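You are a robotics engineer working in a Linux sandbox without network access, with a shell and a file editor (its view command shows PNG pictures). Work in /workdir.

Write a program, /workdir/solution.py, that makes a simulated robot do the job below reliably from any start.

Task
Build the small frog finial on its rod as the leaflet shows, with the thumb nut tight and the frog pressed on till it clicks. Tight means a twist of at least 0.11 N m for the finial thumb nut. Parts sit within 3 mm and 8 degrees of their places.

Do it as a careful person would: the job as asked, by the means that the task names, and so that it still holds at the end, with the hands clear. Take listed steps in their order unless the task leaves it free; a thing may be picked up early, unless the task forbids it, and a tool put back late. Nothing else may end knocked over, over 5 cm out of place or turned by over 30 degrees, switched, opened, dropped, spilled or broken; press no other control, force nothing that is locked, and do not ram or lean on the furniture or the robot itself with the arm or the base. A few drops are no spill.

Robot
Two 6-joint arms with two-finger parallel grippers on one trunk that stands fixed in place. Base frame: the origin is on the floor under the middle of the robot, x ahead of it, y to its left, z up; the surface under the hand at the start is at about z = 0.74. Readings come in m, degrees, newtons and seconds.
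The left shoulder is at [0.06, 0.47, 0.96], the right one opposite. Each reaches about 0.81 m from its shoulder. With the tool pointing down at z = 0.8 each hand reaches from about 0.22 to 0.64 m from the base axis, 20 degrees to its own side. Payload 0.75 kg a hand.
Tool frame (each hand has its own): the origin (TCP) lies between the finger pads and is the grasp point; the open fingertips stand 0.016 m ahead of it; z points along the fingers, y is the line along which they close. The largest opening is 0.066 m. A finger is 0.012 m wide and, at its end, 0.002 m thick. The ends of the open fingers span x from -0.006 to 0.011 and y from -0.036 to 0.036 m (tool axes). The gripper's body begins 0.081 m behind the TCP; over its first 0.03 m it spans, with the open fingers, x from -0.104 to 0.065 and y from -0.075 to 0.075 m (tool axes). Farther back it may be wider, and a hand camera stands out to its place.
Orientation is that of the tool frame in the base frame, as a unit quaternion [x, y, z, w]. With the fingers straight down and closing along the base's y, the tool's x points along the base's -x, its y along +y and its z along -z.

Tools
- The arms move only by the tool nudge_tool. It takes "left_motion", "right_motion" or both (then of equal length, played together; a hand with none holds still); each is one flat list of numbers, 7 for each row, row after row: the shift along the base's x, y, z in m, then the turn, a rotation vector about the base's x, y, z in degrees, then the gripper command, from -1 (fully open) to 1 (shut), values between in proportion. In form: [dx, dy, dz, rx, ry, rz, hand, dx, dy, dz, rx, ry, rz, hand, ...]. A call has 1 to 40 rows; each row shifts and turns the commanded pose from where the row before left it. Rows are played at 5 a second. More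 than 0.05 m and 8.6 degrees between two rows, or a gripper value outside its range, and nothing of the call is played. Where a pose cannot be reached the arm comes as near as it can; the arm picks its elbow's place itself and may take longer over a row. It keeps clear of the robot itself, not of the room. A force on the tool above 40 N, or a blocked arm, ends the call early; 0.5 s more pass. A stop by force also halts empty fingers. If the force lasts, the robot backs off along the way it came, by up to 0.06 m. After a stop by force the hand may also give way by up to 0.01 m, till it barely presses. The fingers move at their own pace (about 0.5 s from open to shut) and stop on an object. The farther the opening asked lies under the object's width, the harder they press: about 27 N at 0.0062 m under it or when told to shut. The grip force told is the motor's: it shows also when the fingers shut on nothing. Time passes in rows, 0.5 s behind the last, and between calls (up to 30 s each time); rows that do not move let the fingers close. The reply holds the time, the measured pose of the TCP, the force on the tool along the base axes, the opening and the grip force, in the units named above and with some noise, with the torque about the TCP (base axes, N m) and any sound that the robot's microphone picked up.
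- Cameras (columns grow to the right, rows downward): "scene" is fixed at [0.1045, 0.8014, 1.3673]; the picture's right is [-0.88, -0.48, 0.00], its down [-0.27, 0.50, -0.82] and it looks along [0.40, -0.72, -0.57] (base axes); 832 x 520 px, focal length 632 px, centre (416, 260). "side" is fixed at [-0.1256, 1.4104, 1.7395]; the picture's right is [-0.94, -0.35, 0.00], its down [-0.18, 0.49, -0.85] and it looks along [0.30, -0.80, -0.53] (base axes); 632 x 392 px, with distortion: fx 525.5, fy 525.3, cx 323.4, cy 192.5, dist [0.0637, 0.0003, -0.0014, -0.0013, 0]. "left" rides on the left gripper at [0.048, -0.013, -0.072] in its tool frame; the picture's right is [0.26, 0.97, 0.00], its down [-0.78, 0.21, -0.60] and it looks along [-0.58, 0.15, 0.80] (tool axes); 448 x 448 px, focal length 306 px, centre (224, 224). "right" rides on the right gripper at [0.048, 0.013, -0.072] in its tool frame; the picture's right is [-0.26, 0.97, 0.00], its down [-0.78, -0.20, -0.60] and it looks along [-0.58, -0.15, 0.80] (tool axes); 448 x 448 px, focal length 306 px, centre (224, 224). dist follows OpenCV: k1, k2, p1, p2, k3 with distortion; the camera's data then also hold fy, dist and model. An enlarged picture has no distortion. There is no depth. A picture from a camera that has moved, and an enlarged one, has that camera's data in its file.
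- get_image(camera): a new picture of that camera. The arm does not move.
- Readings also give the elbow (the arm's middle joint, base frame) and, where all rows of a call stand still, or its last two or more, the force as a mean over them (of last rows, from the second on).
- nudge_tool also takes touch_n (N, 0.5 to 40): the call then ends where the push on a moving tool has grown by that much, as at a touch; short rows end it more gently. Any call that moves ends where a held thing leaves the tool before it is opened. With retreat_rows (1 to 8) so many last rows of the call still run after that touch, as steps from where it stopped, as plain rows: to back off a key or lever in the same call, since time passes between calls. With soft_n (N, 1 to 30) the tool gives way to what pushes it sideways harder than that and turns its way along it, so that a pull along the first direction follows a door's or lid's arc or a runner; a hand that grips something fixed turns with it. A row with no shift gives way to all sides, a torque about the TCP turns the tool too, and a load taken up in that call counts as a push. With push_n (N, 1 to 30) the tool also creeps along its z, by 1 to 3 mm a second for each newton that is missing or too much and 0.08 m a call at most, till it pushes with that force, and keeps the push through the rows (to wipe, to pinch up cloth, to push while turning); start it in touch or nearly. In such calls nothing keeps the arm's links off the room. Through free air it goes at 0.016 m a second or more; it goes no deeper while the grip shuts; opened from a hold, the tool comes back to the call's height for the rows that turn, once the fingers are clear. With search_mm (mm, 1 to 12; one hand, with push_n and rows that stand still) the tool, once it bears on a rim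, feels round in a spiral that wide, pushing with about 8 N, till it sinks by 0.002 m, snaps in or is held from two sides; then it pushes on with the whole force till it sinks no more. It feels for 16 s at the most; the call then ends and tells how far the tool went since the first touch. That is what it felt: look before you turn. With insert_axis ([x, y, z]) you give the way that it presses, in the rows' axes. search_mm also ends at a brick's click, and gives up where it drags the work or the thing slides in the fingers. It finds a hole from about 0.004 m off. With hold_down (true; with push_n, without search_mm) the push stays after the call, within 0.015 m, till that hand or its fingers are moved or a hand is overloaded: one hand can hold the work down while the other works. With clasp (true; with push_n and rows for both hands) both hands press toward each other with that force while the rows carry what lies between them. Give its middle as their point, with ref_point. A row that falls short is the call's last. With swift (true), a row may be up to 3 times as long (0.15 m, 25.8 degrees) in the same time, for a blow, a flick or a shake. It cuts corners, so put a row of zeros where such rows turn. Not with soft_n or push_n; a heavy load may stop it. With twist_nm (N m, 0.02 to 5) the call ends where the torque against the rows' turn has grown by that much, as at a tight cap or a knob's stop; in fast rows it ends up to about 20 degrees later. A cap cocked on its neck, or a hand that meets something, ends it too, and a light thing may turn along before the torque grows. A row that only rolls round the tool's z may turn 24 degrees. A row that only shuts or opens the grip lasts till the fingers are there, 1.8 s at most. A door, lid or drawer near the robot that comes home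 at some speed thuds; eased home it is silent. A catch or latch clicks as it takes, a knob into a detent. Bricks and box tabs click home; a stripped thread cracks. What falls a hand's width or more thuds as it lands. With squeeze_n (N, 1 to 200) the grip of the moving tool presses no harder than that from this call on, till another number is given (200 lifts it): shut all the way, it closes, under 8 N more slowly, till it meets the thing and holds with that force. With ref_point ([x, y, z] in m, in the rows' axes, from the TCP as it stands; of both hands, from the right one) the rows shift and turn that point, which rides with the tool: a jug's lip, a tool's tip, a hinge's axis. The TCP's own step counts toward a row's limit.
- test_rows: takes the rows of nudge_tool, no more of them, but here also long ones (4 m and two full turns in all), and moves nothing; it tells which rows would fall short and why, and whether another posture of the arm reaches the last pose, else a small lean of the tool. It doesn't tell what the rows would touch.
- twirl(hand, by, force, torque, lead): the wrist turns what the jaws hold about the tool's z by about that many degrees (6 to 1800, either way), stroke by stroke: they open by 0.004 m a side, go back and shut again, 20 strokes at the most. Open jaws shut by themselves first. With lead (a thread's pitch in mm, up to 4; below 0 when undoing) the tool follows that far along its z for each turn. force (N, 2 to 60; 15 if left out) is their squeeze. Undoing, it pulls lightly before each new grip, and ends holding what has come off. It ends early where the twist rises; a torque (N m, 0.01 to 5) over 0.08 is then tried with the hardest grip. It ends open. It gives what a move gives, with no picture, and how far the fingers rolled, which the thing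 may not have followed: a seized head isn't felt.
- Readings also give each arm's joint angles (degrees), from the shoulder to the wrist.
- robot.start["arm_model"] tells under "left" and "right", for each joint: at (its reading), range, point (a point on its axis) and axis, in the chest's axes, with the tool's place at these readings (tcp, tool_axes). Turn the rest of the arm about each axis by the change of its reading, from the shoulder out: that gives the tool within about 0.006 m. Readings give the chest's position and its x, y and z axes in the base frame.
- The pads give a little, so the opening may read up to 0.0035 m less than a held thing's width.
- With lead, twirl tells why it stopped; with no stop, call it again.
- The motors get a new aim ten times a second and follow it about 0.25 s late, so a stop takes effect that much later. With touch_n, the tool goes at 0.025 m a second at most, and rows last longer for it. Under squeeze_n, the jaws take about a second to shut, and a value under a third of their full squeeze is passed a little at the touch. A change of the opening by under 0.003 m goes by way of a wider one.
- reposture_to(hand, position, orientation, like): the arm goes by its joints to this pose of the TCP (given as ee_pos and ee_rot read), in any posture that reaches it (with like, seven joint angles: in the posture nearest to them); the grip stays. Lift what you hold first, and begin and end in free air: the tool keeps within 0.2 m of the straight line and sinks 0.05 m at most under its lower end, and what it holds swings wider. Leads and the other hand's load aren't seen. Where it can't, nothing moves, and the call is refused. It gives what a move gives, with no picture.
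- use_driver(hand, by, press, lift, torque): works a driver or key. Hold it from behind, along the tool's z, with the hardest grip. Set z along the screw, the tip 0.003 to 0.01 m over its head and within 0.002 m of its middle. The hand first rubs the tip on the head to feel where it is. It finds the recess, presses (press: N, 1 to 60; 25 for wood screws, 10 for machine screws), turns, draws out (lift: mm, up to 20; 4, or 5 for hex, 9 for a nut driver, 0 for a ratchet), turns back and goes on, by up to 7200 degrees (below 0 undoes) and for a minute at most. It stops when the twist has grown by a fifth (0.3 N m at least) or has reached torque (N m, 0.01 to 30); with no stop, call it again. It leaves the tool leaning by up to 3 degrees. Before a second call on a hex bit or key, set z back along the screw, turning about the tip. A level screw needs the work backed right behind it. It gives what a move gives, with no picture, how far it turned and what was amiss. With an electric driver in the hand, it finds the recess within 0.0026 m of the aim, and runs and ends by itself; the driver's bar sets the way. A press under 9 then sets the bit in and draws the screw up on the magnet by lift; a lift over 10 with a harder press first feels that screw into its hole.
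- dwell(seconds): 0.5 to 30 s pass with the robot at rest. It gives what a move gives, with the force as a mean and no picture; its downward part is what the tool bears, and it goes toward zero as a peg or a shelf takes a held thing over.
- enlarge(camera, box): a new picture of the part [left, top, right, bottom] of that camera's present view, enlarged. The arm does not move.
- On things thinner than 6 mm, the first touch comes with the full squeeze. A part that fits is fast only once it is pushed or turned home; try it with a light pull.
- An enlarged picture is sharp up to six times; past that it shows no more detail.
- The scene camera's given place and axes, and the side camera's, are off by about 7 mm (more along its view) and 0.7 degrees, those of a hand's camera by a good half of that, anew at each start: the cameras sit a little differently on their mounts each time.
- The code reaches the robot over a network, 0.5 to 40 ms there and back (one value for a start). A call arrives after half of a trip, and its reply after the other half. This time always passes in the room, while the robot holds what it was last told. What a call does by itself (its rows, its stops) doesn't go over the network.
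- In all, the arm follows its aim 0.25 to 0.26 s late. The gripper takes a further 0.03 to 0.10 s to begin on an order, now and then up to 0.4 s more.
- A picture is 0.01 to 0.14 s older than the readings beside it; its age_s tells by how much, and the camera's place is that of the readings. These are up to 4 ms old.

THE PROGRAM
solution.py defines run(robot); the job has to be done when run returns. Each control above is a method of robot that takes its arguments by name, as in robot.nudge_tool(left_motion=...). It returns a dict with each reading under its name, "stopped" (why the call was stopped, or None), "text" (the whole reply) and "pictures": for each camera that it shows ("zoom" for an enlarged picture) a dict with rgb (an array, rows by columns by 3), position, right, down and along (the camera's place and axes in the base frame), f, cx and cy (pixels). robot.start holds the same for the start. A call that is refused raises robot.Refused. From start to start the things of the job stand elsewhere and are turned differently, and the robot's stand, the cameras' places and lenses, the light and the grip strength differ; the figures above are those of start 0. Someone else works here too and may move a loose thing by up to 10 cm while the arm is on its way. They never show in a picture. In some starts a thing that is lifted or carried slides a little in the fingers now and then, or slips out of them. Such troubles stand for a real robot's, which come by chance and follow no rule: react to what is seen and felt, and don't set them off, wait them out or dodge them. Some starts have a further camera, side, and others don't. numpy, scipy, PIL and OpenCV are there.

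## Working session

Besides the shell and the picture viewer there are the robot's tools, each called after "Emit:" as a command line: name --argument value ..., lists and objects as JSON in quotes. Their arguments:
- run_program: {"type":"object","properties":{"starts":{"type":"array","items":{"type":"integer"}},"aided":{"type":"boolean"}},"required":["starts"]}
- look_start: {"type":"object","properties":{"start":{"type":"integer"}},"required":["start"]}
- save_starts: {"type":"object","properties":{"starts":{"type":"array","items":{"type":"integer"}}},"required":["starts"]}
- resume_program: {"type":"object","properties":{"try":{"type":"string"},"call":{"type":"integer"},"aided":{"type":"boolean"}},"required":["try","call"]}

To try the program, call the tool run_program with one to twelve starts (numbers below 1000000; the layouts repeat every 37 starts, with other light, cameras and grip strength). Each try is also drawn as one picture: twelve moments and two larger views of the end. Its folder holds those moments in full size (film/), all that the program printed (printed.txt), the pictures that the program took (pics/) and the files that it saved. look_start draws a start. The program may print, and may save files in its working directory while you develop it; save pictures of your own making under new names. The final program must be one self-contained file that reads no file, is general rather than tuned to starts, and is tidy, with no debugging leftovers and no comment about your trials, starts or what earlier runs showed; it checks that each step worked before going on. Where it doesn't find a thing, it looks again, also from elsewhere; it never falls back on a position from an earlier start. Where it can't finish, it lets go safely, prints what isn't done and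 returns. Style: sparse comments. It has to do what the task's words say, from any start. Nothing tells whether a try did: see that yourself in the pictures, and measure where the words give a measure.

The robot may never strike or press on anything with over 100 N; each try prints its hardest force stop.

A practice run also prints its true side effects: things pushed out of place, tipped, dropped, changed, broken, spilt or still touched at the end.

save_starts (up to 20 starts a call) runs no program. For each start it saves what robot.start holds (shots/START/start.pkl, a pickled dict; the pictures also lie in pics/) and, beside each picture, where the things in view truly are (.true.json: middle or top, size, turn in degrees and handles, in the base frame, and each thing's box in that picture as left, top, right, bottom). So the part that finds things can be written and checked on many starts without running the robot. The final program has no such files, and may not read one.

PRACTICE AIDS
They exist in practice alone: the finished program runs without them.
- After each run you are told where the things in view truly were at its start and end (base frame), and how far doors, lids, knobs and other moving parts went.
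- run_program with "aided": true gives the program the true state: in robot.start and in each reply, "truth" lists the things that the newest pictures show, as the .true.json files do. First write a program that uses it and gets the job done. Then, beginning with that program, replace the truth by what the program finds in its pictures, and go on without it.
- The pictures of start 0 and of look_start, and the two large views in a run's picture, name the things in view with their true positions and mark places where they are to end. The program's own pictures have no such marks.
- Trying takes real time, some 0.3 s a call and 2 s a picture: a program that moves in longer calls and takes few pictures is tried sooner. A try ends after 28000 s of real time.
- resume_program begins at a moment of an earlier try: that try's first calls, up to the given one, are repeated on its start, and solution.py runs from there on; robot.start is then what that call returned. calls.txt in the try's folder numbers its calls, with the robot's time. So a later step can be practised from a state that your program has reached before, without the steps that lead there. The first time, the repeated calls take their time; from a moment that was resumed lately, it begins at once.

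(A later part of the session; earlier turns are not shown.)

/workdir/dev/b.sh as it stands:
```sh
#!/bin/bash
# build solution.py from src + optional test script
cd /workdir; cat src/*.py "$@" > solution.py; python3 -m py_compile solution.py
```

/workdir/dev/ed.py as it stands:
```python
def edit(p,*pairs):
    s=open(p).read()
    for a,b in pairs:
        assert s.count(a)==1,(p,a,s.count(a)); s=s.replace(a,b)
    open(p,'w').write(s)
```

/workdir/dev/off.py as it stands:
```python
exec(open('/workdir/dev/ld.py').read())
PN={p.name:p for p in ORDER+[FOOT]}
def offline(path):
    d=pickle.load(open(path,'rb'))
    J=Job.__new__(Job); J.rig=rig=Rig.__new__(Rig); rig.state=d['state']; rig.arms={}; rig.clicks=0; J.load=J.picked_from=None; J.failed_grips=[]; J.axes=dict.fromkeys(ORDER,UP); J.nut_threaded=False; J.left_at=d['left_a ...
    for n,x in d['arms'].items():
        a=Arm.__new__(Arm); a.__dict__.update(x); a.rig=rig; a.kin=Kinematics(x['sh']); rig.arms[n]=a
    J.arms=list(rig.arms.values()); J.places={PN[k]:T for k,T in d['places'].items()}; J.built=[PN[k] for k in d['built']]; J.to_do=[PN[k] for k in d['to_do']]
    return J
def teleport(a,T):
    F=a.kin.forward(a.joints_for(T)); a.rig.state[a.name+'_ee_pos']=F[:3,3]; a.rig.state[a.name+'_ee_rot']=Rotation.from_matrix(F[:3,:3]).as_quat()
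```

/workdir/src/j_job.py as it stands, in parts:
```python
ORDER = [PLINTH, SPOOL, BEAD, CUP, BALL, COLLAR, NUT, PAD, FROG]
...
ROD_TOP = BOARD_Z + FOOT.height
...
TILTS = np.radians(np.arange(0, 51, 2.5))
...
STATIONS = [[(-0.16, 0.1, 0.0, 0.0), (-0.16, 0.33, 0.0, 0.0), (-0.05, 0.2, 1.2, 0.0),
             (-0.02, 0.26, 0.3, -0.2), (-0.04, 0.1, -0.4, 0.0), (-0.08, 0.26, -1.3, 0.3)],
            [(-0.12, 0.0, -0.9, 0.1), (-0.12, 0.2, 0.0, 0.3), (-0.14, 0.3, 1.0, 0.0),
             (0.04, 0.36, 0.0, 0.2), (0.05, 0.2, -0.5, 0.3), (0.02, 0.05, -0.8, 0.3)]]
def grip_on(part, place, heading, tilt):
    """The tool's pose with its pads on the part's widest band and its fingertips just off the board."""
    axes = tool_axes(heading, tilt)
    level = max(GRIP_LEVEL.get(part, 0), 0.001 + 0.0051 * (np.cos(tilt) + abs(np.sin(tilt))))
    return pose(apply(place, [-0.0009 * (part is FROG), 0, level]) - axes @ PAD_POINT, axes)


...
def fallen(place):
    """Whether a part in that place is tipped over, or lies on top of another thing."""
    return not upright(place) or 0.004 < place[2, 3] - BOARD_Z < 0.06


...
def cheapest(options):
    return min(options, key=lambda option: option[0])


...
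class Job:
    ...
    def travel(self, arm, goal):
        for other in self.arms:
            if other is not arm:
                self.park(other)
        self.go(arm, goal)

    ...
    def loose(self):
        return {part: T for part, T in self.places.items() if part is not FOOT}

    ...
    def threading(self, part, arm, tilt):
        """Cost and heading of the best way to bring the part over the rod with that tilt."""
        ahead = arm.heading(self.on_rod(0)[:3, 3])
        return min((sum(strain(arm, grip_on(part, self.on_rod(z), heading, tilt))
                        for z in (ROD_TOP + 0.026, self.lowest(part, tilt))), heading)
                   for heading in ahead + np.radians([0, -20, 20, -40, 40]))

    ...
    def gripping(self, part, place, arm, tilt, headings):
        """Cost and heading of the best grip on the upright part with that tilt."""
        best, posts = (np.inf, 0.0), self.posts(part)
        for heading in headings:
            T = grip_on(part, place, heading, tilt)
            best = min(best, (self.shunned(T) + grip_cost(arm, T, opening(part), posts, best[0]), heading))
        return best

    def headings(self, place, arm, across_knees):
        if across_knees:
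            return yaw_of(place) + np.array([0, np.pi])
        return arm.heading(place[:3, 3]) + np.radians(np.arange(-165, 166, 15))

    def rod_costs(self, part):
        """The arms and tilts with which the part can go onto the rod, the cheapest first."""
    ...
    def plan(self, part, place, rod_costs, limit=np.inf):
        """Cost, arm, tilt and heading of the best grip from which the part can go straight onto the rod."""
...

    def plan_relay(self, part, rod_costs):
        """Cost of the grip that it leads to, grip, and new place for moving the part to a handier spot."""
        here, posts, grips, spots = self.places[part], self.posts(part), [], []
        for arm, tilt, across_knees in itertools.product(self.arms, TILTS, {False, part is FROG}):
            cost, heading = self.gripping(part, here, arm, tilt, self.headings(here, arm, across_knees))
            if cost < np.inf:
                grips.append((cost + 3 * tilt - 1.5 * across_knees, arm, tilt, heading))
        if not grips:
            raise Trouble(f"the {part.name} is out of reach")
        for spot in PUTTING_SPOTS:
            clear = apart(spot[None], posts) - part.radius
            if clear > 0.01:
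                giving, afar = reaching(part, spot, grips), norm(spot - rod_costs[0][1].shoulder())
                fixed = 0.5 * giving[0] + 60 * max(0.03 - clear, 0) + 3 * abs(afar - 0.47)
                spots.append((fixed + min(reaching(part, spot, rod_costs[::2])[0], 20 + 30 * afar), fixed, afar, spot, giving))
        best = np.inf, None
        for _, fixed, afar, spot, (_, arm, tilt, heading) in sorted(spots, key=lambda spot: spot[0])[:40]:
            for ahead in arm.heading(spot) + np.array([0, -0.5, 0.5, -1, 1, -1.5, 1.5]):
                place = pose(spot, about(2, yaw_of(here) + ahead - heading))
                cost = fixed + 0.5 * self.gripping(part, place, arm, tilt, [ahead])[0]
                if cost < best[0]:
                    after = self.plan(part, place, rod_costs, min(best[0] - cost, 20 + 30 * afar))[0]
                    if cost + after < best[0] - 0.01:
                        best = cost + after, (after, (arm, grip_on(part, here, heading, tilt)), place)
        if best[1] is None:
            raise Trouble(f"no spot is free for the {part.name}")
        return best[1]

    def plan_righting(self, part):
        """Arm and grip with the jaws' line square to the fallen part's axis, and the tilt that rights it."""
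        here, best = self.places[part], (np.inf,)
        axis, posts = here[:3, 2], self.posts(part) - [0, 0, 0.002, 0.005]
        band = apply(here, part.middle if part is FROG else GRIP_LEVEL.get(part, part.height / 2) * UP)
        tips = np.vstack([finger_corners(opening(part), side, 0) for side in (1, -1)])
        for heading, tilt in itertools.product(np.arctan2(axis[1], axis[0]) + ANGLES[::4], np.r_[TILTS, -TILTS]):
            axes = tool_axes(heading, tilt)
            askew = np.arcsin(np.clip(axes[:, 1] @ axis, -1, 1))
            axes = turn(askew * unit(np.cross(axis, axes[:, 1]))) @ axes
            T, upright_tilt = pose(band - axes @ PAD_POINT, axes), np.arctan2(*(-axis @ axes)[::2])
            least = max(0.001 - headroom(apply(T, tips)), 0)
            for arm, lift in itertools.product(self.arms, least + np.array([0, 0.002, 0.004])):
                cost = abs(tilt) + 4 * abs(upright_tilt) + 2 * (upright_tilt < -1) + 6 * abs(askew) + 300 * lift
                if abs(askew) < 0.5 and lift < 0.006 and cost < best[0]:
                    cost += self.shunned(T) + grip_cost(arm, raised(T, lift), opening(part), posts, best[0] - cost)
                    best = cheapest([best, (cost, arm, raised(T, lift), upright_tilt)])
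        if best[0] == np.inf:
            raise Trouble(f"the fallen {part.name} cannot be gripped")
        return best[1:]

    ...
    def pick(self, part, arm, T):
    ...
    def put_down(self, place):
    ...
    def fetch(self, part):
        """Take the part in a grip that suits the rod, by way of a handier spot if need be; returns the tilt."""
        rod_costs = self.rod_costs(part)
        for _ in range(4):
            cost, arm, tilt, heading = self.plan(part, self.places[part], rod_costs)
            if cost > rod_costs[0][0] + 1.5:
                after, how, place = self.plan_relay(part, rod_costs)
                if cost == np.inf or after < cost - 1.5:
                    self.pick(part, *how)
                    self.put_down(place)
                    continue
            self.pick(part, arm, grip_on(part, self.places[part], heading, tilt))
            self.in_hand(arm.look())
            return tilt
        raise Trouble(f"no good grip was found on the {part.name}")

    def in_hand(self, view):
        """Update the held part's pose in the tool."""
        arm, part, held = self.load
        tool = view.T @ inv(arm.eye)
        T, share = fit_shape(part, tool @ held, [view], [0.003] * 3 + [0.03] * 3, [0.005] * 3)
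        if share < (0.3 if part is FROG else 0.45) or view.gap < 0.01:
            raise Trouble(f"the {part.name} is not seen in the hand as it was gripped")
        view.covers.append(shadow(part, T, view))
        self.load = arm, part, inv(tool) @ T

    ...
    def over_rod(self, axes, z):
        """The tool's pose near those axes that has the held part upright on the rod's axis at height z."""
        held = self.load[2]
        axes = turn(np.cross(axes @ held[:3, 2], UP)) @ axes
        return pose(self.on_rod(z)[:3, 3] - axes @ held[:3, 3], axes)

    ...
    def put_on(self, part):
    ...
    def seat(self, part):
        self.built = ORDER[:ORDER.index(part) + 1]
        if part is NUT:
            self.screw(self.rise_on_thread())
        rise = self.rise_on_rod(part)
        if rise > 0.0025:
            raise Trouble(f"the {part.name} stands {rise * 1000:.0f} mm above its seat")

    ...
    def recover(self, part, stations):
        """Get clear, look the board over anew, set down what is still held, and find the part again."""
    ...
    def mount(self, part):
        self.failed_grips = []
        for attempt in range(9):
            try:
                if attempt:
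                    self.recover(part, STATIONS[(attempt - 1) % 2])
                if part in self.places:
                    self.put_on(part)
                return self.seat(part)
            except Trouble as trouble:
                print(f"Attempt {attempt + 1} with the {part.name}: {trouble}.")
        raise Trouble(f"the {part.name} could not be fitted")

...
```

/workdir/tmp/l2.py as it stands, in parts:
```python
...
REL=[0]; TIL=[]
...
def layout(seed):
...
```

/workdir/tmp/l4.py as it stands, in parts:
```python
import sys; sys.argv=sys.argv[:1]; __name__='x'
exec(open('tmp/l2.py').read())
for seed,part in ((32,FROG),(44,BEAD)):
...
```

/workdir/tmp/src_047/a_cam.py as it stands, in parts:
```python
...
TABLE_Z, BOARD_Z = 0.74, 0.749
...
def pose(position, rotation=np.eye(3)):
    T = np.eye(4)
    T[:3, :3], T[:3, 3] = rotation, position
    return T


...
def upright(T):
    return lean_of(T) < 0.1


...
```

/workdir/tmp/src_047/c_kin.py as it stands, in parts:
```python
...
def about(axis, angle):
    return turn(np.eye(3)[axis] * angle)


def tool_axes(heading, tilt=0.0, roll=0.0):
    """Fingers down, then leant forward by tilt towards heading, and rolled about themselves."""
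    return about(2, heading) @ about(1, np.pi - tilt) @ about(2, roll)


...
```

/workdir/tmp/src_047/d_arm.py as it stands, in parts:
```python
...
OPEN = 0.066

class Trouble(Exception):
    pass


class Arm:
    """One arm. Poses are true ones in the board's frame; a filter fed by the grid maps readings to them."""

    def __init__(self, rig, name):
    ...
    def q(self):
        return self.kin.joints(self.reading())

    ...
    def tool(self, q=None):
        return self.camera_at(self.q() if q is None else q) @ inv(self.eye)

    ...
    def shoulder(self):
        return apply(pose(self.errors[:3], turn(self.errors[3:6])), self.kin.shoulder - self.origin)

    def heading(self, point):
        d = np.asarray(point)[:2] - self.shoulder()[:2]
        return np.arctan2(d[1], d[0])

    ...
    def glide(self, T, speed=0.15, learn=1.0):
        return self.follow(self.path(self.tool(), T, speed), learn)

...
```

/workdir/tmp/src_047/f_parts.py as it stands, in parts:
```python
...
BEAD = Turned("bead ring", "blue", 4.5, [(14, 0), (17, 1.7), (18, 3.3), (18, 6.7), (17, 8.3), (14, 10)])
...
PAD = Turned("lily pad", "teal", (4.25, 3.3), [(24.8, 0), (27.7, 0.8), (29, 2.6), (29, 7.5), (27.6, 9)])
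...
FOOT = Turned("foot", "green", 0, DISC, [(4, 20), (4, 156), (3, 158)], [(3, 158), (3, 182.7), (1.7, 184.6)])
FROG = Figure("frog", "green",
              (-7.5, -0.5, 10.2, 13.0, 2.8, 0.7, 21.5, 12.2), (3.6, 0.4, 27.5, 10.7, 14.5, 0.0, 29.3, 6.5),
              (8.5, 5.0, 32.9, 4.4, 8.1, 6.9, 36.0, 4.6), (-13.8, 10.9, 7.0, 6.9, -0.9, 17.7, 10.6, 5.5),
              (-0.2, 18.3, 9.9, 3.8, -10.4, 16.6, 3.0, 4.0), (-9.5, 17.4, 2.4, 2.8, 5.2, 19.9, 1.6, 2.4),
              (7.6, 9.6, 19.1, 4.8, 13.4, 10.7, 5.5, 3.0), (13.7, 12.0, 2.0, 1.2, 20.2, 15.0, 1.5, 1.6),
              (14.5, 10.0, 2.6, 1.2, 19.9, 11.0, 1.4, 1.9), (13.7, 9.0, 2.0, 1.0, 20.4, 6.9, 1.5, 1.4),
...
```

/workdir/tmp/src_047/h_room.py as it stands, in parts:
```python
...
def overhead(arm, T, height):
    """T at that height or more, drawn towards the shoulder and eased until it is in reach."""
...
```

```bash
cd /workdir && cat > tmp/l3.py <<'E'
import sys; sys.argv=['x','0','0']; __name__='m'
exec(open('tmp/l2.py').read())
for seed,part in ((52,BEAD),(31,PAD),(32,FROG)):
    J=layout(seed)
    for p in ORDER[:ORDER.index(part)]: J.places.pop(p); J.built.append(p)
    print(seed,{p.name:(T[:2,3]*1e3).round().tolist() for p,T in J.places.items()})
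    here=J.places[part]
    for only in (0,1):
      if only: J.places={FOOT:J.places[FOOT],part:here}
      print(' alone' if only else ' all',[(arm.name,round(np.degrees(t)),round(c,1),round(np.degrees(h-arm.heading(here[:3,3])))) for arm in J.arms for t in TILTS for c,h in [J.gripping(part,here,arm,t,J.headings(here,arm,False))] if c<np.inf])
    print(J.plan(part,here,J.rod_costs(part))[0])
E
python3 tmp/l3.py
```

```text
52 {'foot': [18.0, 11.0], 'bead ring': [128.0, -18.0], 'flared cup': [-136.0, 323.0], 'finial ball': [86.0, -286.0], 'neck collar': [-101.0, 183.0], 'thumb nut': [34.0, -147.0], 'lily pad': [-59.0, -126.0], 'frog': [-41.0, 117.0]}
 all [('right', 50, np.float64(3.1), 15)]
 alone [('right', 50, np.float64(3.1), 15)]
8.724017454754332
31 {'foot': [-104.0, 100.0], 'lily pad': [160.0, 52.0], 'frog': [62.0, 128.0]}
 all []
 alone [('left', 32, np.float64(1.1), 0), ('left', 35, np.float64(0.5), 0), ('left', 38, np.float64(0.3), 0), ('left', 40, np.float64(0.2), 0), ('left', 42, np.float64(0.5), -15), ('left', 45, np.float64(0.9), -15), ('left', 48, np.float64(1.7), -15), ('left', 50, np.float64(2.5), -30)]
2.491864000804745
32 {'foot': [17.0, -25.0], 'frog': [158.0, -46.0]}
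 all []
 alone []
inf
```

```bash
cd /workdir && python3 - <<'E'
exec(open('dev/ed.py').read())
edit('src/d_arm.py',('''class Trouble(Exception):
    pass
''','''class Trouble(Exception):
    pass


class Barred(Trouble):
    """No grip can be had on a part."""
'''))
edit('src/j_job.py',
('''    def plan_relay(self, part, rod_costs):
        """Cost of the grip that it leads to, grip, and new place for moving the part to a handier spot."""
        here, posts, grips, spots = self.places[part], self.posts(part), [], []
''','''    def plan_relay(self, part, rod_costs, keep_free=()):
        """Cost of the grip that it leads to, grip, and new place (or None) for moving the part to a handier spot."""
        here, posts, grips, spots = self.places[part], np.vstack([self.posts(part), *keep_free]), [], []
'''),
('''            raise Trouble(f"the {part.name} is out of reach")
''','''            raise Barred(f"the {part.name} is out of reach")
'''),
('''        best = np.inf, None
        for _, fixed, afar, spot,''','''        best = np.inf, (np.inf, None, None)
        for _, fixed, afar, spot,'''),
('''                        best = cost + after, (after, (arm, grip_on(part, here, heading, tilt)), place)
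        if best[1] is None:
            raise Trouble(f"no spot is free for the {part.name}")
''','''                        best = cost + after, (after, (arm, grip_on(part, here, heading, tilt)), place)
'''),
('''            raise Trouble(f"the fallen {part.name} cannot be gripped")''','''            raise Barred(f"the fallen {part.name} cannot be gripped")'''),
('''                if cost == np.inf or after < cost - 1.5:
                    self.pick(part, *how)
                    self.put_down(place)
                    continue
''','''                if after < cost - 1.5:
                    self.pick(part, *how)
                    self.put_down(place)
                    continue
            if cost == np.inf:
                raise Barred(f"no spot is free for the {part.name}")
'''),
('''    def in_hand(self, view):
''','''    def clear_beside(self, part):
        """Move the nearest loose part well away from this one."""
        spot = self.places[part][:3, 3]
        near = [(norm(T[:3, 3] - spot), other) for other, T in self.loose().items() if other is not part and not fallen(T)]
        other = cheapest(near + [(0.16, None)])[1]
        if other is not None:
            _, how, place = self.plan_relay(other, self.rod_costs(other), [np.r_[spot[:2], 0.14, ROD_TOP]])
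            if place is not None:
                self.pick(other, *how)
                self.put_down(place)

    def in_hand(self, view):
'''),
('''        self.failed_grips = []
        for attempt in range(9):
            try:
                if attempt:
                    self.recover(part, STATIONS[(attempt - 1) % 2])
                if part in self.places:
                    self.put_on(part)
                return self.seat(part)
            except Trouble as trouble:
''','''        self.failed_grips, barred = [], False
        for attempt in range(9):
            try:
                if attempt:
                    self.recover(part, STATIONS[(attempt - 1) % 2])
                if part in self.places:
                    if barred:
                        self.clear_beside(part)
                    self.put_on(part)
                return self.seat(part)
            except Trouble as trouble:
                barred = isinstance(trouble, Barred)
'''))
E
cat > tmp/l4.py <<'E'
import sys; A=sys.argv[1:]; sys.argv=['x','0','0']; __name__='m'
exec(open('tmp/l2.py').read())
CK=[f for f in sorted(glob.glob('runs/034_*/mount_disc.pkl')+glob.glob('runs/037_*/mount_disc.pkl')+glob.glob('runs/046_*/mount_disc.pkl'))]
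def shifted(seed):
    rng=np.random.default_rng(seed); J=offline(CK[seed%len(CK)])
    for p in list(J.places):
        if not upright(J.places[p]): J.places[p]=pose([*J.places[p][:2,3],BOARD_Z])
    for p in ORDER:
        if p not in J.places or rng.random()<.5: continue
        for _ in range(50):
            a=rng.uniform(0,6.3); xy=J.places[p][:2,3]+rng.uniform(.04,.1)*np.array([np.cos(a),np.sin(a)])
            if np.all(abs(xy)<[.165,.335]) and all(norm(xy-T[:2,3])>p.radius+q.radius+.015 for q,T in J.places.items() if q is not p):
                J.places[p]=pose([*xy,BOARD_Z],about(2,rng.uniform(0,6.3))); break
    return J
bad=0; cl=0; N=range(int(A[0]),int(A[1]))
for seed in N:
    J=(shifted if A[2]=='s' else layout)(seed)
    for part in ORDER:
        if part not in J.places: J.built.append(part); continue
        barred=False
        for att in range(4):
          try:
            if barred: cl+=1; J.clear_beside(part)
            xy=J.places[part][:2,3]*1e3; tilt=J.fetch(part); arm=J.load[0]; TIL.append(np.degrees(tilt))
            axes=tool_axes(J.threading(part,arm,tilt)[1],tilt); J.travel(arm,J.over_rod(axes,ROD_TOP+.022)); break
          except Trouble as e:
            barred=isinstance(e,Barred); err=e
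            if J.load: J.places[J.load[1]]=J.picked_from; J.load=None
        else:
            print(seed,part.name,xy.round(),'foot',(J.places[FOOT][:2,3]*1e3).round(),'sh',(J.arms[0].shoulder()[:2]*1e3).round(),err,flush=True); bad+=1
            J.places.pop(part,None)
        J.load=None; J.built.append(part)
        for a in J.arms: J.rig.state[a.name+'_finger_gap']=OPEN; a.glide(overhead(a,a.tool(),.97))
print('bad',bad,'of',len(N),'clears',cl,'relays/try',REL[0]/len(N),'tilt pct',np.percentile(TIL,[50,90,99]))
E
(python3 tmp/l4.py 31 33 r; python3 tmp/l4.py 52 53 r; python3 tmp/l4.py 0 30 s) > tmp/l2a.txt 2>&1 &  python3 tmp/l4.py 30 66 s > tmp/l2b.txt 2>&1; wait; cat tmp/l2a.txt tmp/l2b.txt
```

```text
32 frog [158. -46.] foot [ 17. -25.] sh [-397.  435.] the frog is out of reach
bad 1 of 2 clears 4 relays/try 2.0 tilt pct [10.  27.5 29.6]
bad 0 of 1 clears 0 relays/try 1.0 tilt pct [17.5 38.  48.8]
bad 0 of 30 clears 0 relays/try 1.7666666666666666 tilt pct [25.  32.5 35. ]
45 bead ring [159. 139.] foot [107. -34.] sh [-467.  558.] the bead ring is out of reach
bad 1 of 36 clears 3 relays/try 1.75 tilt pct [22.5 32.5 35. ]
```

```bash
cd /workdir; python3 - <<'E'
import glob,cv2,numpy as np,os
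S=sorted(int(s) for s in os.listdir('shots') if int(s)>=74)
ims=[]
for s in S:
    f=glob.glob(f'shots/{s}/pics/*scene.png')[0]; im=cv2.resize(cv2.imread(f)[60:480,120:720],(150,105),interpolation=cv2.INTER_AREA)
    cv2.putText(im,str(s),(2,14),0,.5,(0,0,255),2); ims.append(im)
while len(ims)%10: ims.append(ims[0]*0)
cv2.imwrite('tmp/a.png',np.vstack([np.hstack(ims[i:i+10]) for i in range(0,len(ims),10)])); print(len(S))
E
```

```text
80
```

View /workdir/tmp/a.png

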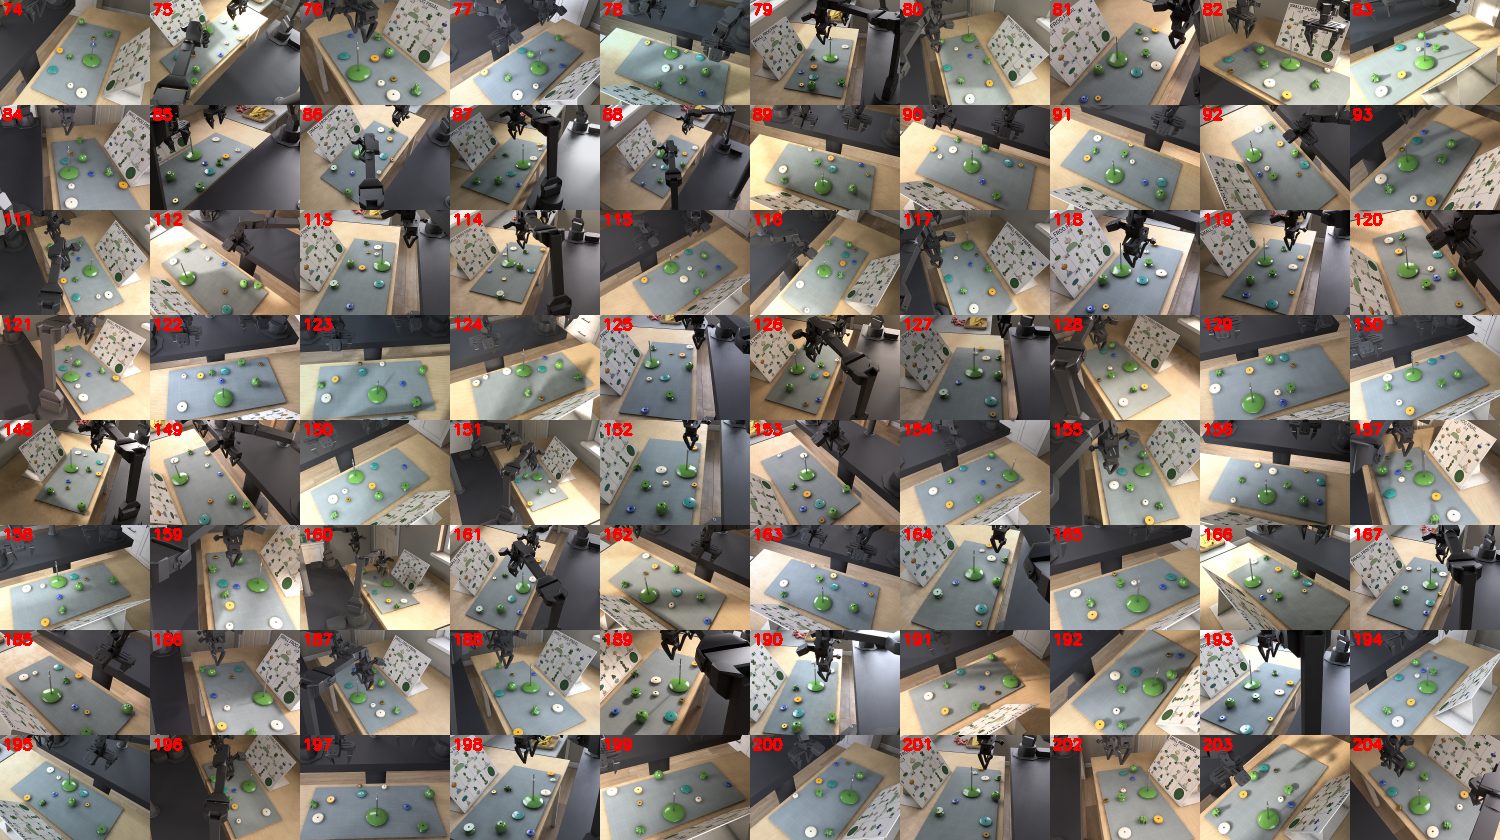

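```bash
cd /workdir && dev/b.sh dev/dbg.py && cp solution.py tmp/sol_049.py && rm -rf tmp/src_049 && cp -r src tmp/src_049 && python3 -m pyflakes solution.py 2>/dev/null | head
```

```text
(no output)
```

Emit:
run_program --starts '[46,60,50,61,78,83,112,124,189,191,192,203]'

```text
start 46: the program ran to its end; ended at 873 s after 541 calls; force stops 0; side effects: none; picture: runs/049_start46/film.png
truly, at the start (base frame, m): weighted finial foot middle [0.478, 0.046, 0.841], turned 47.0 degrees; plinth disc middle [0.506, -0.231, 0.755], turned -41.0 degrees; waisted spool middle [0.429, 0.175, 0.764], turned -174.0 degrees; bead ring middle [0.361, 0.155, 0.754], turned 93.0 degrees; flared cup middle [0.481, -0.105, 0.757], turned -111.0 degrees; finial ball middle [0.28, 0.174, 0.774], turned -126.0 degrees; neck collar middle [0.363, 0.087, 0.756], turned -103.0 degrees; lily pad middle [0.28, 0.002, 0.753], turned -95.0 degrees; finial thumb nut middle [0.336, 0.329, 0.754], turned 162.0 degrees; little frog middle [0.42, -0.222, 0.768], turned -37.0 degrees; finial project board middle [0.414, 0.046, 0.744], turned -89.0 degrees; finial leaflet middle [0.719, 0.118, 0.873], turned -90.0 degrees
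truly, at the end (base frame, m): weighted finial foot middle [0.474, 0.043, 0.841], turned 41.0 degrees; plinth disc middle [0.474, 0.043, 0.775], turned -130.0 degrees; waisted spool middle [0.474, 0.043, 0.796], turned 172.0 degrees; bead ring middle [0.474, 0.042, 0.816], turned -170.0 degrees; flared cup middle [0.474, 0.043, 0.829], turned -82.0 degrees; finial ball middle [0.474, 0.043, 0.862], turned -82.0 degrees; neck collar middle [0.474, 0.043, 0.894], turned -93.0 degrees; lily pad middle [0.475, 0.043, 0.916], turned -61.0 degrees; finial thumb nut middle [0.474, 0.043, 0.906], turned 173.0 degrees; little frog middle [0.474, 0.042, 0.941], turned -38.0 degrees
Attempt 1 with the frog: the frog is not seen where it was.
The finial is built, with the thumb nut tight and the frog clicked on.
calls 430 time 872.6 cpu 68 real 1065

start 60: the program ran to its end; ended at 848 s after 587 calls; force stops 0; side effects: none; picture: runs/049_start60/film.png
truly, at the start (base frame, m): weighted finial foot middle [0.559, 0.115, 0.841], turned -170.0 degrees; plinth disc middle [0.47, -0.154, 0.755], turned 20.0 degrees; waisted spool middle [0.598, 0.271, 0.764], turned 101.0 degrees; bead ring middle [0.323, 0.243, 0.754], turned 91.0 degrees; flared cup middle [0.554, -0.066, 0.757], turned 74.0 degrees; finial ball middle [0.443, 0.273, 0.774], turned -1.0 degrees; neck collar middle [0.367, -0.123, 0.756], turned -116.0 degrees; lily pad middle [0.363, 0.48, 0.753], turned 20.0 degrees; finial thumb nut middle [0.303, 0.178, 0.754], turned 10.0 degrees; little frog middle [0.403, 0.077, 0.768], turned 118.0 degrees; finial project board middle [0.456, 0.169, 0.744], turned -89.0 degrees
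truly, at the end (base frame, m): weighted finial foot middle [0.553, 0.112, 0.841], turned 168.0 degrees; plinth disc middle [0.553, 0.113, 0.775], turned 47.0 degrees; waisted spool middle [0.553, 0.113, 0.796], turned 62.0 degrees; bead ring middle [0.553, 0.112, 0.816], turned 132.0 degrees; flared cup middle [0.552, 0.112, 0.829], turned 95.0 degrees; finial ball middle [0.553, 0.112, 0.862], turned -5.0 degrees; neck collar middle [0.552, 0.112, 0.894], turned -116.0 degrees; lily pad middle [0.553, 0.112, 0.916], turned 117.0 degrees; finial thumb nut middle [0.553, 0.112, 0.906], turned 14.0 degrees; little frog middle [0.554, 0.111, 0.941], turned 54.0 degrees; finial project board middle [0.456, 0.169, 0.744], turned -89.0 degrees
The finial is built, with the thumb nut tight and the frog clicked on.
calls 482 time 848.2 cpu 42 real 1046

start 50: the program ran to its end; ended at 1113 s after 491 calls; force stops 0; side effects: none; picture: runs/049_start50/film.png
truly, at the start (base frame, m): weighted finial foot middle [0.359, 0.123, 0.841], turned 179.0 degrees; plinth disc middle [0.317, 0.021, 0.755], turned -103.0 degrees; waisted spool middle [0.56, 0.414, 0.764], turned 65.0 degrees; bead ring middle [0.299, 0.325, 0.754], turned 138.0 degrees; flared cup middle [0.342, -0.186, 0.757], turned -101.0 degrees; finial ball middle [0.427, 0.359, 0.774], turned 28.0 degrees; neck collar middle [0.31, -0.122, 0.756], turned 54.0 degrees; lily pad middle [0.395, 0.246, 0.753], turned -56.0 degrees; finial thumb nut middle [0.6, 0.127, 0.754], turned -4.0 degrees; little frog middle [0.537, 0.07, 0.768], turned -166.0 degrees; finial project board middle [0.46, 0.129, 0.744], turned -91.0 degrees
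truly, at the end (base frame, m): weighted finial foot middle [0.359, 0.124, 0.841], turned 179.0 degrees; plinth disc middle [0.359, 0.123, 0.775], turned -77.0 degrees; waisted spool middle [0.359, 0.123, 0.796], turned 21.0 degrees; bead ring middle [0.372, 0.12, 0.828], turned 51.0 degrees; flared cup middle [0.342, -0.186, 0.757], turned -101.0 degrees; finial ball middle [0.427, 0.359, 0.774], turned 28.0 degrees; neck collar middle [0.31, -0.122, 0.756], turned 54.0 degrees; lily pad middle [0.395, 0.246, 0.753], turned -56.0 degrees; finial thumb nut middle [0.6, 0.127, 0.754], turned -4.0 degrees; little frog middle [0.537, 0.07, 0.768], turned -166.0 degrees
Attempt 1 with the bead ring: the bead ring is not seen on the rod.
Attempt 2 with the bead ring: the bead ring is not seen on the rod.
Attempt 3 with the bead ring: the bead ring is not seen on the rod.
Attempt 4 with the bead ring: the bead ring is not seen on the rod.
Attempt 5 with the bead ring: the bead ring is not seen on the rod.
Attempt 6 with the bead ring: the bead ring is not seen on the rod.
Attempt 7 with the bead ring: the bead ring is not seen on the rod.
Attempt 8 with the bead ring: the bead ring is not seen on the rod.
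Attempt 9 with the bead ring: the bead ring is not seen on the rod.
Gave up: the bead ring could not be fitted.
Not done: bead ring, flared cup, finial ball, neck collar, thumb nut, lily pad, frog.
calls 313 time 1113.2 cpu 190 real 1056

start 61: the program ran to its end; ended at 829 s after 522 calls; force stops 0; side effects: none; picture: runs/049_start61/film.png
truly, at the start (base frame, m): weighted finial foot middle [0.554, -0.189, 0.841], turned -42.0 degrees; plinth disc middle [0.351, -0.415, 0.755], turned -70.0 degrees; waisted spool middle [0.419, 0.094, 0.764], turned -67.0 degrees; bead ring middle [0.3, -0.119, 0.754], turned -23.0 degrees; flared cup middle [0.571, -0.375, 0.757], turned -171.0 degrees; finial ball middle [0.326, 0.136, 0.774], turned 109.0 degrees; neck collar middle [0.491, 0.039, 0.756], turned -96.0 degrees; lily pad middle [0.521, 0.127, 0.753], turned 32.0 degrees; finial thumb nut middle [0.412, 0.173, 0.754], turned 69.0 degrees; little frog middle [0.447, -0.372, 0.768], turned 46.0 degrees; finial project board middle [0.46, -0.141, 0.744], turned -91.0 degrees; finial leaflet middle [0.771, -0.17, 0.873], turned -90.0 degrees
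truly, at the end (base frame, m): weighted finial foot middle [0.555, -0.189, 0.841], turned -42.0 degrees; plinth disc middle [0.555, -0.189, 0.775], turned -7.0 degrees; waisted spool middle [0.555, -0.189, 0.796], turned -96.0 degrees; bead ring middle [0.556, -0.19, 0.816], turned -50.0 degrees; flared cup middle [0.555, -0.189, 0.829], turned -154.0 degrees; finial ball middle [0.555, -0.189, 0.862], turned 62.0 degrees; neck collar middle [0.555, -0.189, 0.894], turned -120.0 degrees; lily pad middle [0.555, -0.189, 0.916], turned -19.0 degrees; little frog middle [0.556, -0.189, 0.941], turned 119.0 degrees
Attempt 1 with the thumb nut: the thumb nut is not seen where it was.
The finial is built, with the thumb nut tight and the frog clicked on.
calls 412 time 829.0 cpu 65 real 1007

start 78: the program ran to its end; ended at 759 s after 502 calls; force stops 0; side effects: none; picture: runs/049_start78/film.png
truly, at the start (base frame, m): weighted finial foot middle [0.354, 0.006, 0.841], turned -86.0 degrees; plinth disc middle [0.49, 0.021, 0.755], turned 146.0 degrees; waisted spool middle [0.536, 0.154, 0.764], turned -158.0 degrees; bead ring middle [0.564, 0.292, 0.754], turned -81.0 degrees; flared cup middle [0.335, -0.208, 0.757], turned 126.0 degrees; finial ball middle [0.426, 0.277, 0.774], turned -99.0 degrees; neck collar middle [0.444, 0.114, 0.756], turned -167.0 degrees; lily pad middle [0.313, 0.212, 0.753], turned -100.0 degrees; finial thumb nut middle [0.302, 0.1, 0.754], turned -62.0 degrees; little frog middle [0.623, 0.027, 0.768], turned -112.0 degrees; finial project board middle [0.47, 0.065, 0.744], turned -90.0 degrees; finial leaflet middle [0.77, 0.069, 0.873], turned -90.0 degrees
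truly, at the end (base frame, m): weighted finial foot middle [0.352, 0.006, 0.841], turned -90.0 degrees; plinth disc middle [0.352, 0.006, 0.775], turned 129.0 degrees; waisted spool middle [0.351, 0.006, 0.796], turned 173.0 degrees; bead ring middle [0.351, 0.006, 0.816], turned -126.0 degrees; flared cup middle [0.352, 0.006, 0.829], turned 134.0 degrees; finial ball middle [0.351, 0.006, 0.862], turned -136.0 degrees; neck collar middle [0.352, 0.006, 0.894], turned 170.0 degrees; lily pad middle [0.352, 0.006, 0.916], turned -112.0 degrees; finial thumb nut middle [0.352, 0.006, 0.906], turned 105.0 degrees; little frog middle [0.352, 0.007, 0.941], turned 148.0 degrees
The finial is built, with the thumb nut tight and the frog clicked on.
calls 408 time 759.1 cpu 42 real 905

start 83: the program ran to its end; ended at 881 s after 537 calls; force stops 0; side effects: none; picture: runs/049_start83/film.png
truly, at the start (base frame, m): weighted finial foot middle [0.478, 0.047, 0.841], turned 47.0 degrees; plinth disc middle [0.506, -0.231, 0.755], turned -41.0 degrees; waisted spool middle [0.429, 0.175, 0.764], turned -174.0 degrees; bead ring middle [0.361, 0.155, 0.754], turned 94.0 degrees; flared cup middle [0.481, -0.104, 0.757], turned -111.0 degrees; finial ball middle [0.28, 0.174, 0.774], turned -126.0 degrees; neck collar middle [0.363, 0.087, 0.756], turned -103.0 degrees; lily pad middle [0.28, 0.002, 0.753], turned -95.0 degrees; finial thumb nut middle [0.336, 0.329, 0.754], turned 162.0 degrees; little frog middle [0.42, -0.222, 0.768], turned -37.0 degrees; finial project board middle [0.414, 0.046, 0.744], turned -89.0 degrees; finial leaflet middle [0.719, 0.118, 0.873], turned -90.0 degrees
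truly, at the end (base frame, m): weighted finial foot middle [0.479, 0.046, 0.841], turned 47.0 degrees; plinth disc middle [0.478, 0.046, 0.775], turned -126.0 degrees; waisted spool middle [0.479, 0.046, 0.796], turned 178.0 degrees; bead ring middle [0.479, 0.046, 0.816], turned -156.0 degrees; flared cup middle [0.479, 0.046, 0.829], turned -72.0 degrees; finial ball middle [0.479, 0.046, 0.862], turned -83.0 degrees; neck collar middle [0.479, 0.046, 0.894], turned -104.0 degrees; lily pad middle [0.478, 0.046, 0.916], turned -47.0 degrees; finial thumb nut middle [0.479, 0.046, 0.906], turned -173.0 degrees; little frog middle [0.479, 0.045, 0.941], turned 44.0 degrees
Attempt 1 with the neck collar: the neck collar is not in the hand.
The finial is built, with the thumb nut tight and the frog clicked on.
calls 424 time 880.8 cpu 71 real 1026

start 112: the program ran to its end; ended at 1008 s after 714 calls; force stops 0; side effects: none; picture: runs/049_start112/film.png
truly, at the start (base frame, m): weighted finial foot middle [0.58, -0.134, 0.841], turned 94.0 degrees; plinth disc middle [0.558, -0.324, 0.755], turned -168.0 degrees; waisted spool middle [0.307, 0.252, 0.764], turned -175.0 degrees; bead ring middle [0.323, -0.037, 0.754], turned -16.0 degrees; flared cup middle [0.308, -0.269, 0.757], turned 112.0 degrees; finial ball middle [0.36, 0.182, 0.774], turned -14.0 degrees; neck collar middle [0.366, -0.154, 0.756], turned 79.0 degrees; lily pad middle [0.557, 0.207, 0.753], turned -81.0 degrees; finial thumb nut middle [0.479, 0.117, 0.754], turned -132.0 degrees; little frog middle [0.424, -0.342, 0.768], turned 76.0 degrees; finial project board middle [0.463, -0.026, 0.744], turned -91.0 degrees
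truly, at the end (base frame, m): weighted finial foot middle [0.582, -0.133, 0.841], turned 93.0 degrees; plinth disc middle [0.582, -0.132, 0.775], turned 178.0 degrees; waisted spool middle [0.582, -0.132, 0.796], turned 138.0 degrees; bead ring middle [0.582, -0.132, 0.816], turned -43.0 degrees; flared cup middle [0.583, -0.132, 0.829], turned -120.0 degrees; finial ball middle [0.582, -0.132, 0.862], turned -61.0 degrees; neck collar middle [0.583, -0.132, 0.894], turned 88.0 degrees; lily pad middle [0.582, -0.132, 0.916], turned -141.0 degrees; little frog middle [0.583, -0.132, 0.941], turned 121.0 degrees
The finial is built, with the thumb nut tight and the frog clicked on.
calls 606 time 1008.0 cpu 47 real 1430

start 124: the program ran to its end; ended at 1102 s after 630 calls; force stops 0; side effects: none; picture: runs/049_start124/film.png
truly, at the start (base frame, m): weighted finial foot middle [0.359, 0.124, 0.841], turned 179.0 degrees; plinth disc middle [0.317, 0.021, 0.755], turned -103.0 degrees; waisted spool middle [0.56, 0.415, 0.764], turned 65.0 degrees; bead ring middle [0.299, 0.325, 0.754], turned 138.0 degrees; flared cup middle [0.342, -0.186, 0.757], turned -101.0 degrees; finial ball middle [0.427, 0.359, 0.774], turned 28.0 degrees; neck collar middle [0.31, -0.122, 0.756], turned 54.0 degrees; lily pad middle [0.395, 0.246, 0.753], turned -56.0 degrees; finial thumb nut middle [0.6, 0.127, 0.754], turned -3.0 degrees; little frog middle [0.537, 0.07, 0.768], turned -165.0 degrees; finial project board middle [0.46, 0.13, 0.744], turned -91.0 degrees
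truly, at the end (base frame, m): weighted finial foot middle [0.359, 0.123, 0.841], turned 178.0 degrees; plinth disc middle [0.359, 0.123, 0.775], turned -82.0 degrees; waisted spool middle [0.359, 0.123, 0.796], turned 21.0 degrees; bead ring middle [0.359, 0.123, 0.816], turned 118.0 degrees; flared cup middle [0.359, 0.123, 0.829], turned -134.0 degrees; finial ball middle [0.359, 0.123, 0.862], turned -7.0 degrees; neck collar middle [0.359, 0.123, 0.894], turned 70.0 degrees; lily pad middle [0.359, 0.123, 0.916], turned -46.0 degrees; little frog middle [0.359, 0.124, 0.941], turned -139.0 degrees
Attempt 1 with the plinth disc: the plinth disc is not in the hand.
Attempt 1 with the thumb nut: the thumb nut is not seen in the hand as it was gripped.
Attempt 1 with the lily pad: the lily pad is not in the hand.
The finial is built, with the thumb nut tight and the frog clicked on.
calls 483 time 1101.6 cpu 105 real 1255

start 189: the program ran to its end; ended at 765 s after 516 calls; force stops 0; side effects: none; picture: runs/049_start189/film.png
truly, at the start (base frame, m): weighted finial foot middle [0.354, 0.006, 0.841], turned -85.0 degrees; plinth disc middle [0.49, 0.021, 0.755], turned 146.0 degrees; waisted spool middle [0.536, 0.154, 0.764], turned -158.0 degrees; bead ring middle [0.564, 0.292, 0.754], turned -81.0 degrees; flared cup middle [0.335, -0.208, 0.757], turned 126.0 degrees; finial ball middle [0.426, 0.277, 0.774], turned -99.0 degrees; neck collar middle [0.444, 0.114, 0.756], turned -167.0 degrees; lily pad middle [0.313, 0.212, 0.753], turned -100.0 degrees; finial thumb nut middle [0.302, 0.1, 0.754], turned -62.0 degrees; little frog middle [0.623, 0.028, 0.768], turned -112.0 degrees; finial project board middle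 [0.47, 0.065, 0.744], turned -90.0 degrees
truly, at the end (base frame, m): weighted finial foot middle [0.353, 0.006, 0.841], turned -87.0 degrees; plinth disc middle [0.353, 0.006, 0.775], turned 133.0 degrees; waisted spool middle [0.353, 0.006, 0.796], turned 175.0 degrees; bead ring middle [0.353, 0.006, 0.816], turned -127.0 degrees; flared cup middle [0.352, 0.005, 0.829], turned 138.0 degrees; finial ball middle [0.353, 0.006, 0.862], turned -134.0 degrees; neck collar middle [0.353, 0.005, 0.894], turned 173.0 degrees; lily pad middle [0.353, 0.005, 0.916], turned -113.0 degrees; finial thumb nut middle [0.353, 0.006, 0.906], turned -126.0 degrees; little frog middle [0.354, 0.007, 0.941], turned 148.0 degrees
The finial is built, with the thumb nut tight and the frog clicked on.
calls 418 time 764.6 cpu 40 real 941

start 191: the program ran to its end; ended at 946 s after 663 calls; force stops 0; side effects: none; picture: runs/049_start191/film.png
truly, at the start (base frame, m): weighted finial foot middle [0.57, 0.251, 0.841], turned -176.0 degrees; plinth disc middle [0.39, -0.277, 0.755], turned 126.0 degrees; waisted spool middle [0.611, -0.058, 0.764], turned -7.0 degrees; bead ring middle [0.509, 0.046, 0.754], turned -153.0 degrees; flared cup middle [0.544, -0.229, 0.757], turned 96.0 degrees; finial ball middle [0.324, 0.267, 0.774], turned -172.0 degrees; neck collar middle [0.427, 0.158, 0.756], turned -156.0 degrees; lily pad middle [0.314, -0.004, 0.753], turned -1.0 degrees; finial thumb nut middle [0.596, 0.116, 0.754], turned 176.0 degrees; little frog middle [0.374, -0.144, 0.768], turned -63.0 degrees; finial project board middle [0.462, -0.031, 0.744], turned -91.0 degrees
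truly, at the end (base frame, m): weighted finial foot middle [0.57, 0.25, 0.841], turned 179.0 degrees; plinth disc middle [0.57, 0.25, 0.775], turned -126.0 degrees; waisted spool middle [0.569, 0.25, 0.796], turned 44.0 degrees; bead ring middle [0.57, 0.25, 0.816], turned -139.0 degrees; flared cup middle [0.57, 0.251, 0.829], turned 171.0 degrees; finial ball middle [0.57, 0.251, 0.862], turned -168.0 degrees; neck collar middle [0.57, 0.251, 0.894], turned -143.0 degrees; lily pad middle [0.57, 0.25, 0.916], turned 37.0 degrees; finial thumb nut middle [0.57, 0.25, 0.906], turned 70.0 degrees; little frog middle [0.571, 0.25, 0.941], turned 67.0 degrees
The finial is built, with the thumb nut tight and the frog clicked on.
calls 552 time 945.8 cpu 47 real 1207

start 192: the program ran to its end; ended at 1179 s after 817 calls; force stops 0; side effects: none; picture: runs/049_start192/film.png
truly, at the start (base frame, m): weighted finial foot middle [0.562, 0.062, 0.841], turned -111.0 degrees; plinth disc middle [0.358, -0.013, 0.755], turned 120.0 degrees; waisted spool middle [0.445, -0.055, 0.764], turned 61.0 degrees; bead ring middle [0.566, 0.345, 0.754], turned 95.0 degrees; flared cup middle [0.485, -0.271, 0.757], turned 84.0 degrees; finial ball middle [0.602, 0.183, 0.774], turned 26.0 degrees; neck collar middle [0.5, -0.167, 0.756], turned -60.0 degrees; lily pad middle [0.429, 0.082, 0.753], turned 161.0 degrees; finial thumb nut middle [0.511, 0.307, 0.754], turned -101.0 degrees; little frog middle [0.568, -0.205, 0.768], turned 0.0 degrees; finial project board middle [0.47, 0.065, 0.744], turned -90.0 degrees
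truly, at the end (base frame, m): weighted finial foot middle [0.561, 0.059, 0.841], turned -114.0 degrees; plinth disc middle [0.561, 0.059, 0.775], turned 140.0 degrees; waisted spool middle [0.561, 0.06, 0.796], turned 70.0 degrees; bead ring middle [0.561, 0.06, 0.816], turned 29.0 degrees; flared cup middle [0.561, 0.059, 0.829], turned 126.0 degrees; finial ball middle [0.561, 0.059, 0.862], turned 9.0 degrees; neck collar middle [0.561, 0.06, 0.894], turned 26.0 degrees; lily pad middle [0.561, 0.059, 0.916], turned 140.0 degrees; little frog middle [0.562, 0.059, 0.941], turned 50.0 degrees
Attempt 1 with the lily pad: the lily pad is not seen in the hand as it was gripped.
The finial is built, with the thumb nut tight and the frog clicked on.
calls 691 time 1179.0 cpu 65 real 1685

start 203: the program ran to its end; ended at 1320 s after 744 calls; force stops 0; side effects: none; picture: runs/049_start203/film.png
truly, at the start (base frame, m): weighted finial foot middle [0.518, -0.061, 0.841], turned -24.0 degrees; plinth disc middle [0.376, -0.231, 0.755], turned 68.0 degrees; waisted spool middle [0.496, 0.145, 0.764], turned 164.0 degrees; bead ring middle [0.558, 0.08, 0.754], turned -144.0 degrees; flared cup middle [0.317, -0.033, 0.757], turned 110.0 degrees; finial ball middle [0.283, 0.094, 0.774], turned 160.0 degrees; neck collar middle [0.496, 0.073, 0.756], turned 43.0 degrees; lily pad middle [0.278, 0.188, 0.753], turned -21.0 degrees; finial thumb nut middle [0.351, 0.217, 0.754], turned 145.0 degrees; little frog middle [0.282, -0.197, 0.768], turned 115.0 degrees; finial project board middle [0.414, 0.097, 0.744], turned -89.0 degrees; finial leaflet middle [0.721, 0.137, 0.873], turned -93.0 degrees
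truly, at the end (base frame, m): weighted finial foot middle [0.52, -0.062, 0.841], turned -27.0 degrees; plinth disc middle [0.52, -0.062, 0.775], turned 3.0 degrees; waisted spool middle [0.519, -0.062, 0.796], turned 127.0 degrees; bead ring middle [0.519, -0.062, 0.816], turned -71.0 degrees; flared cup middle [0.519, -0.062, 0.829], turned 87.0 degrees; finial ball middle [0.519, -0.062, 0.862], turned 131.0 degrees; neck collar middle [0.519, -0.062, 0.894], turned 1.0 degrees; lily pad middle [0.52, -0.062, 0.916], turned -57.0 degrees; finial thumb nut middle [0.52, -0.062, 0.906], turned 50.0 degrees; little frog middle [0.519, -0.063, 0.941], turned -45.0 degrees
Attempt 1 with the plinth disc: the plinth disc is not in the hand.
Attempt 2 with the plinth disc: the plinth disc is not in the hand.
Attempt 1 with the thumb nut: the thumb nut is not in the hand.
The finial is built, with the thumb nut tight and the frog clicked on.
calls 577 time 1319.7 cpu 135 real 1595
```

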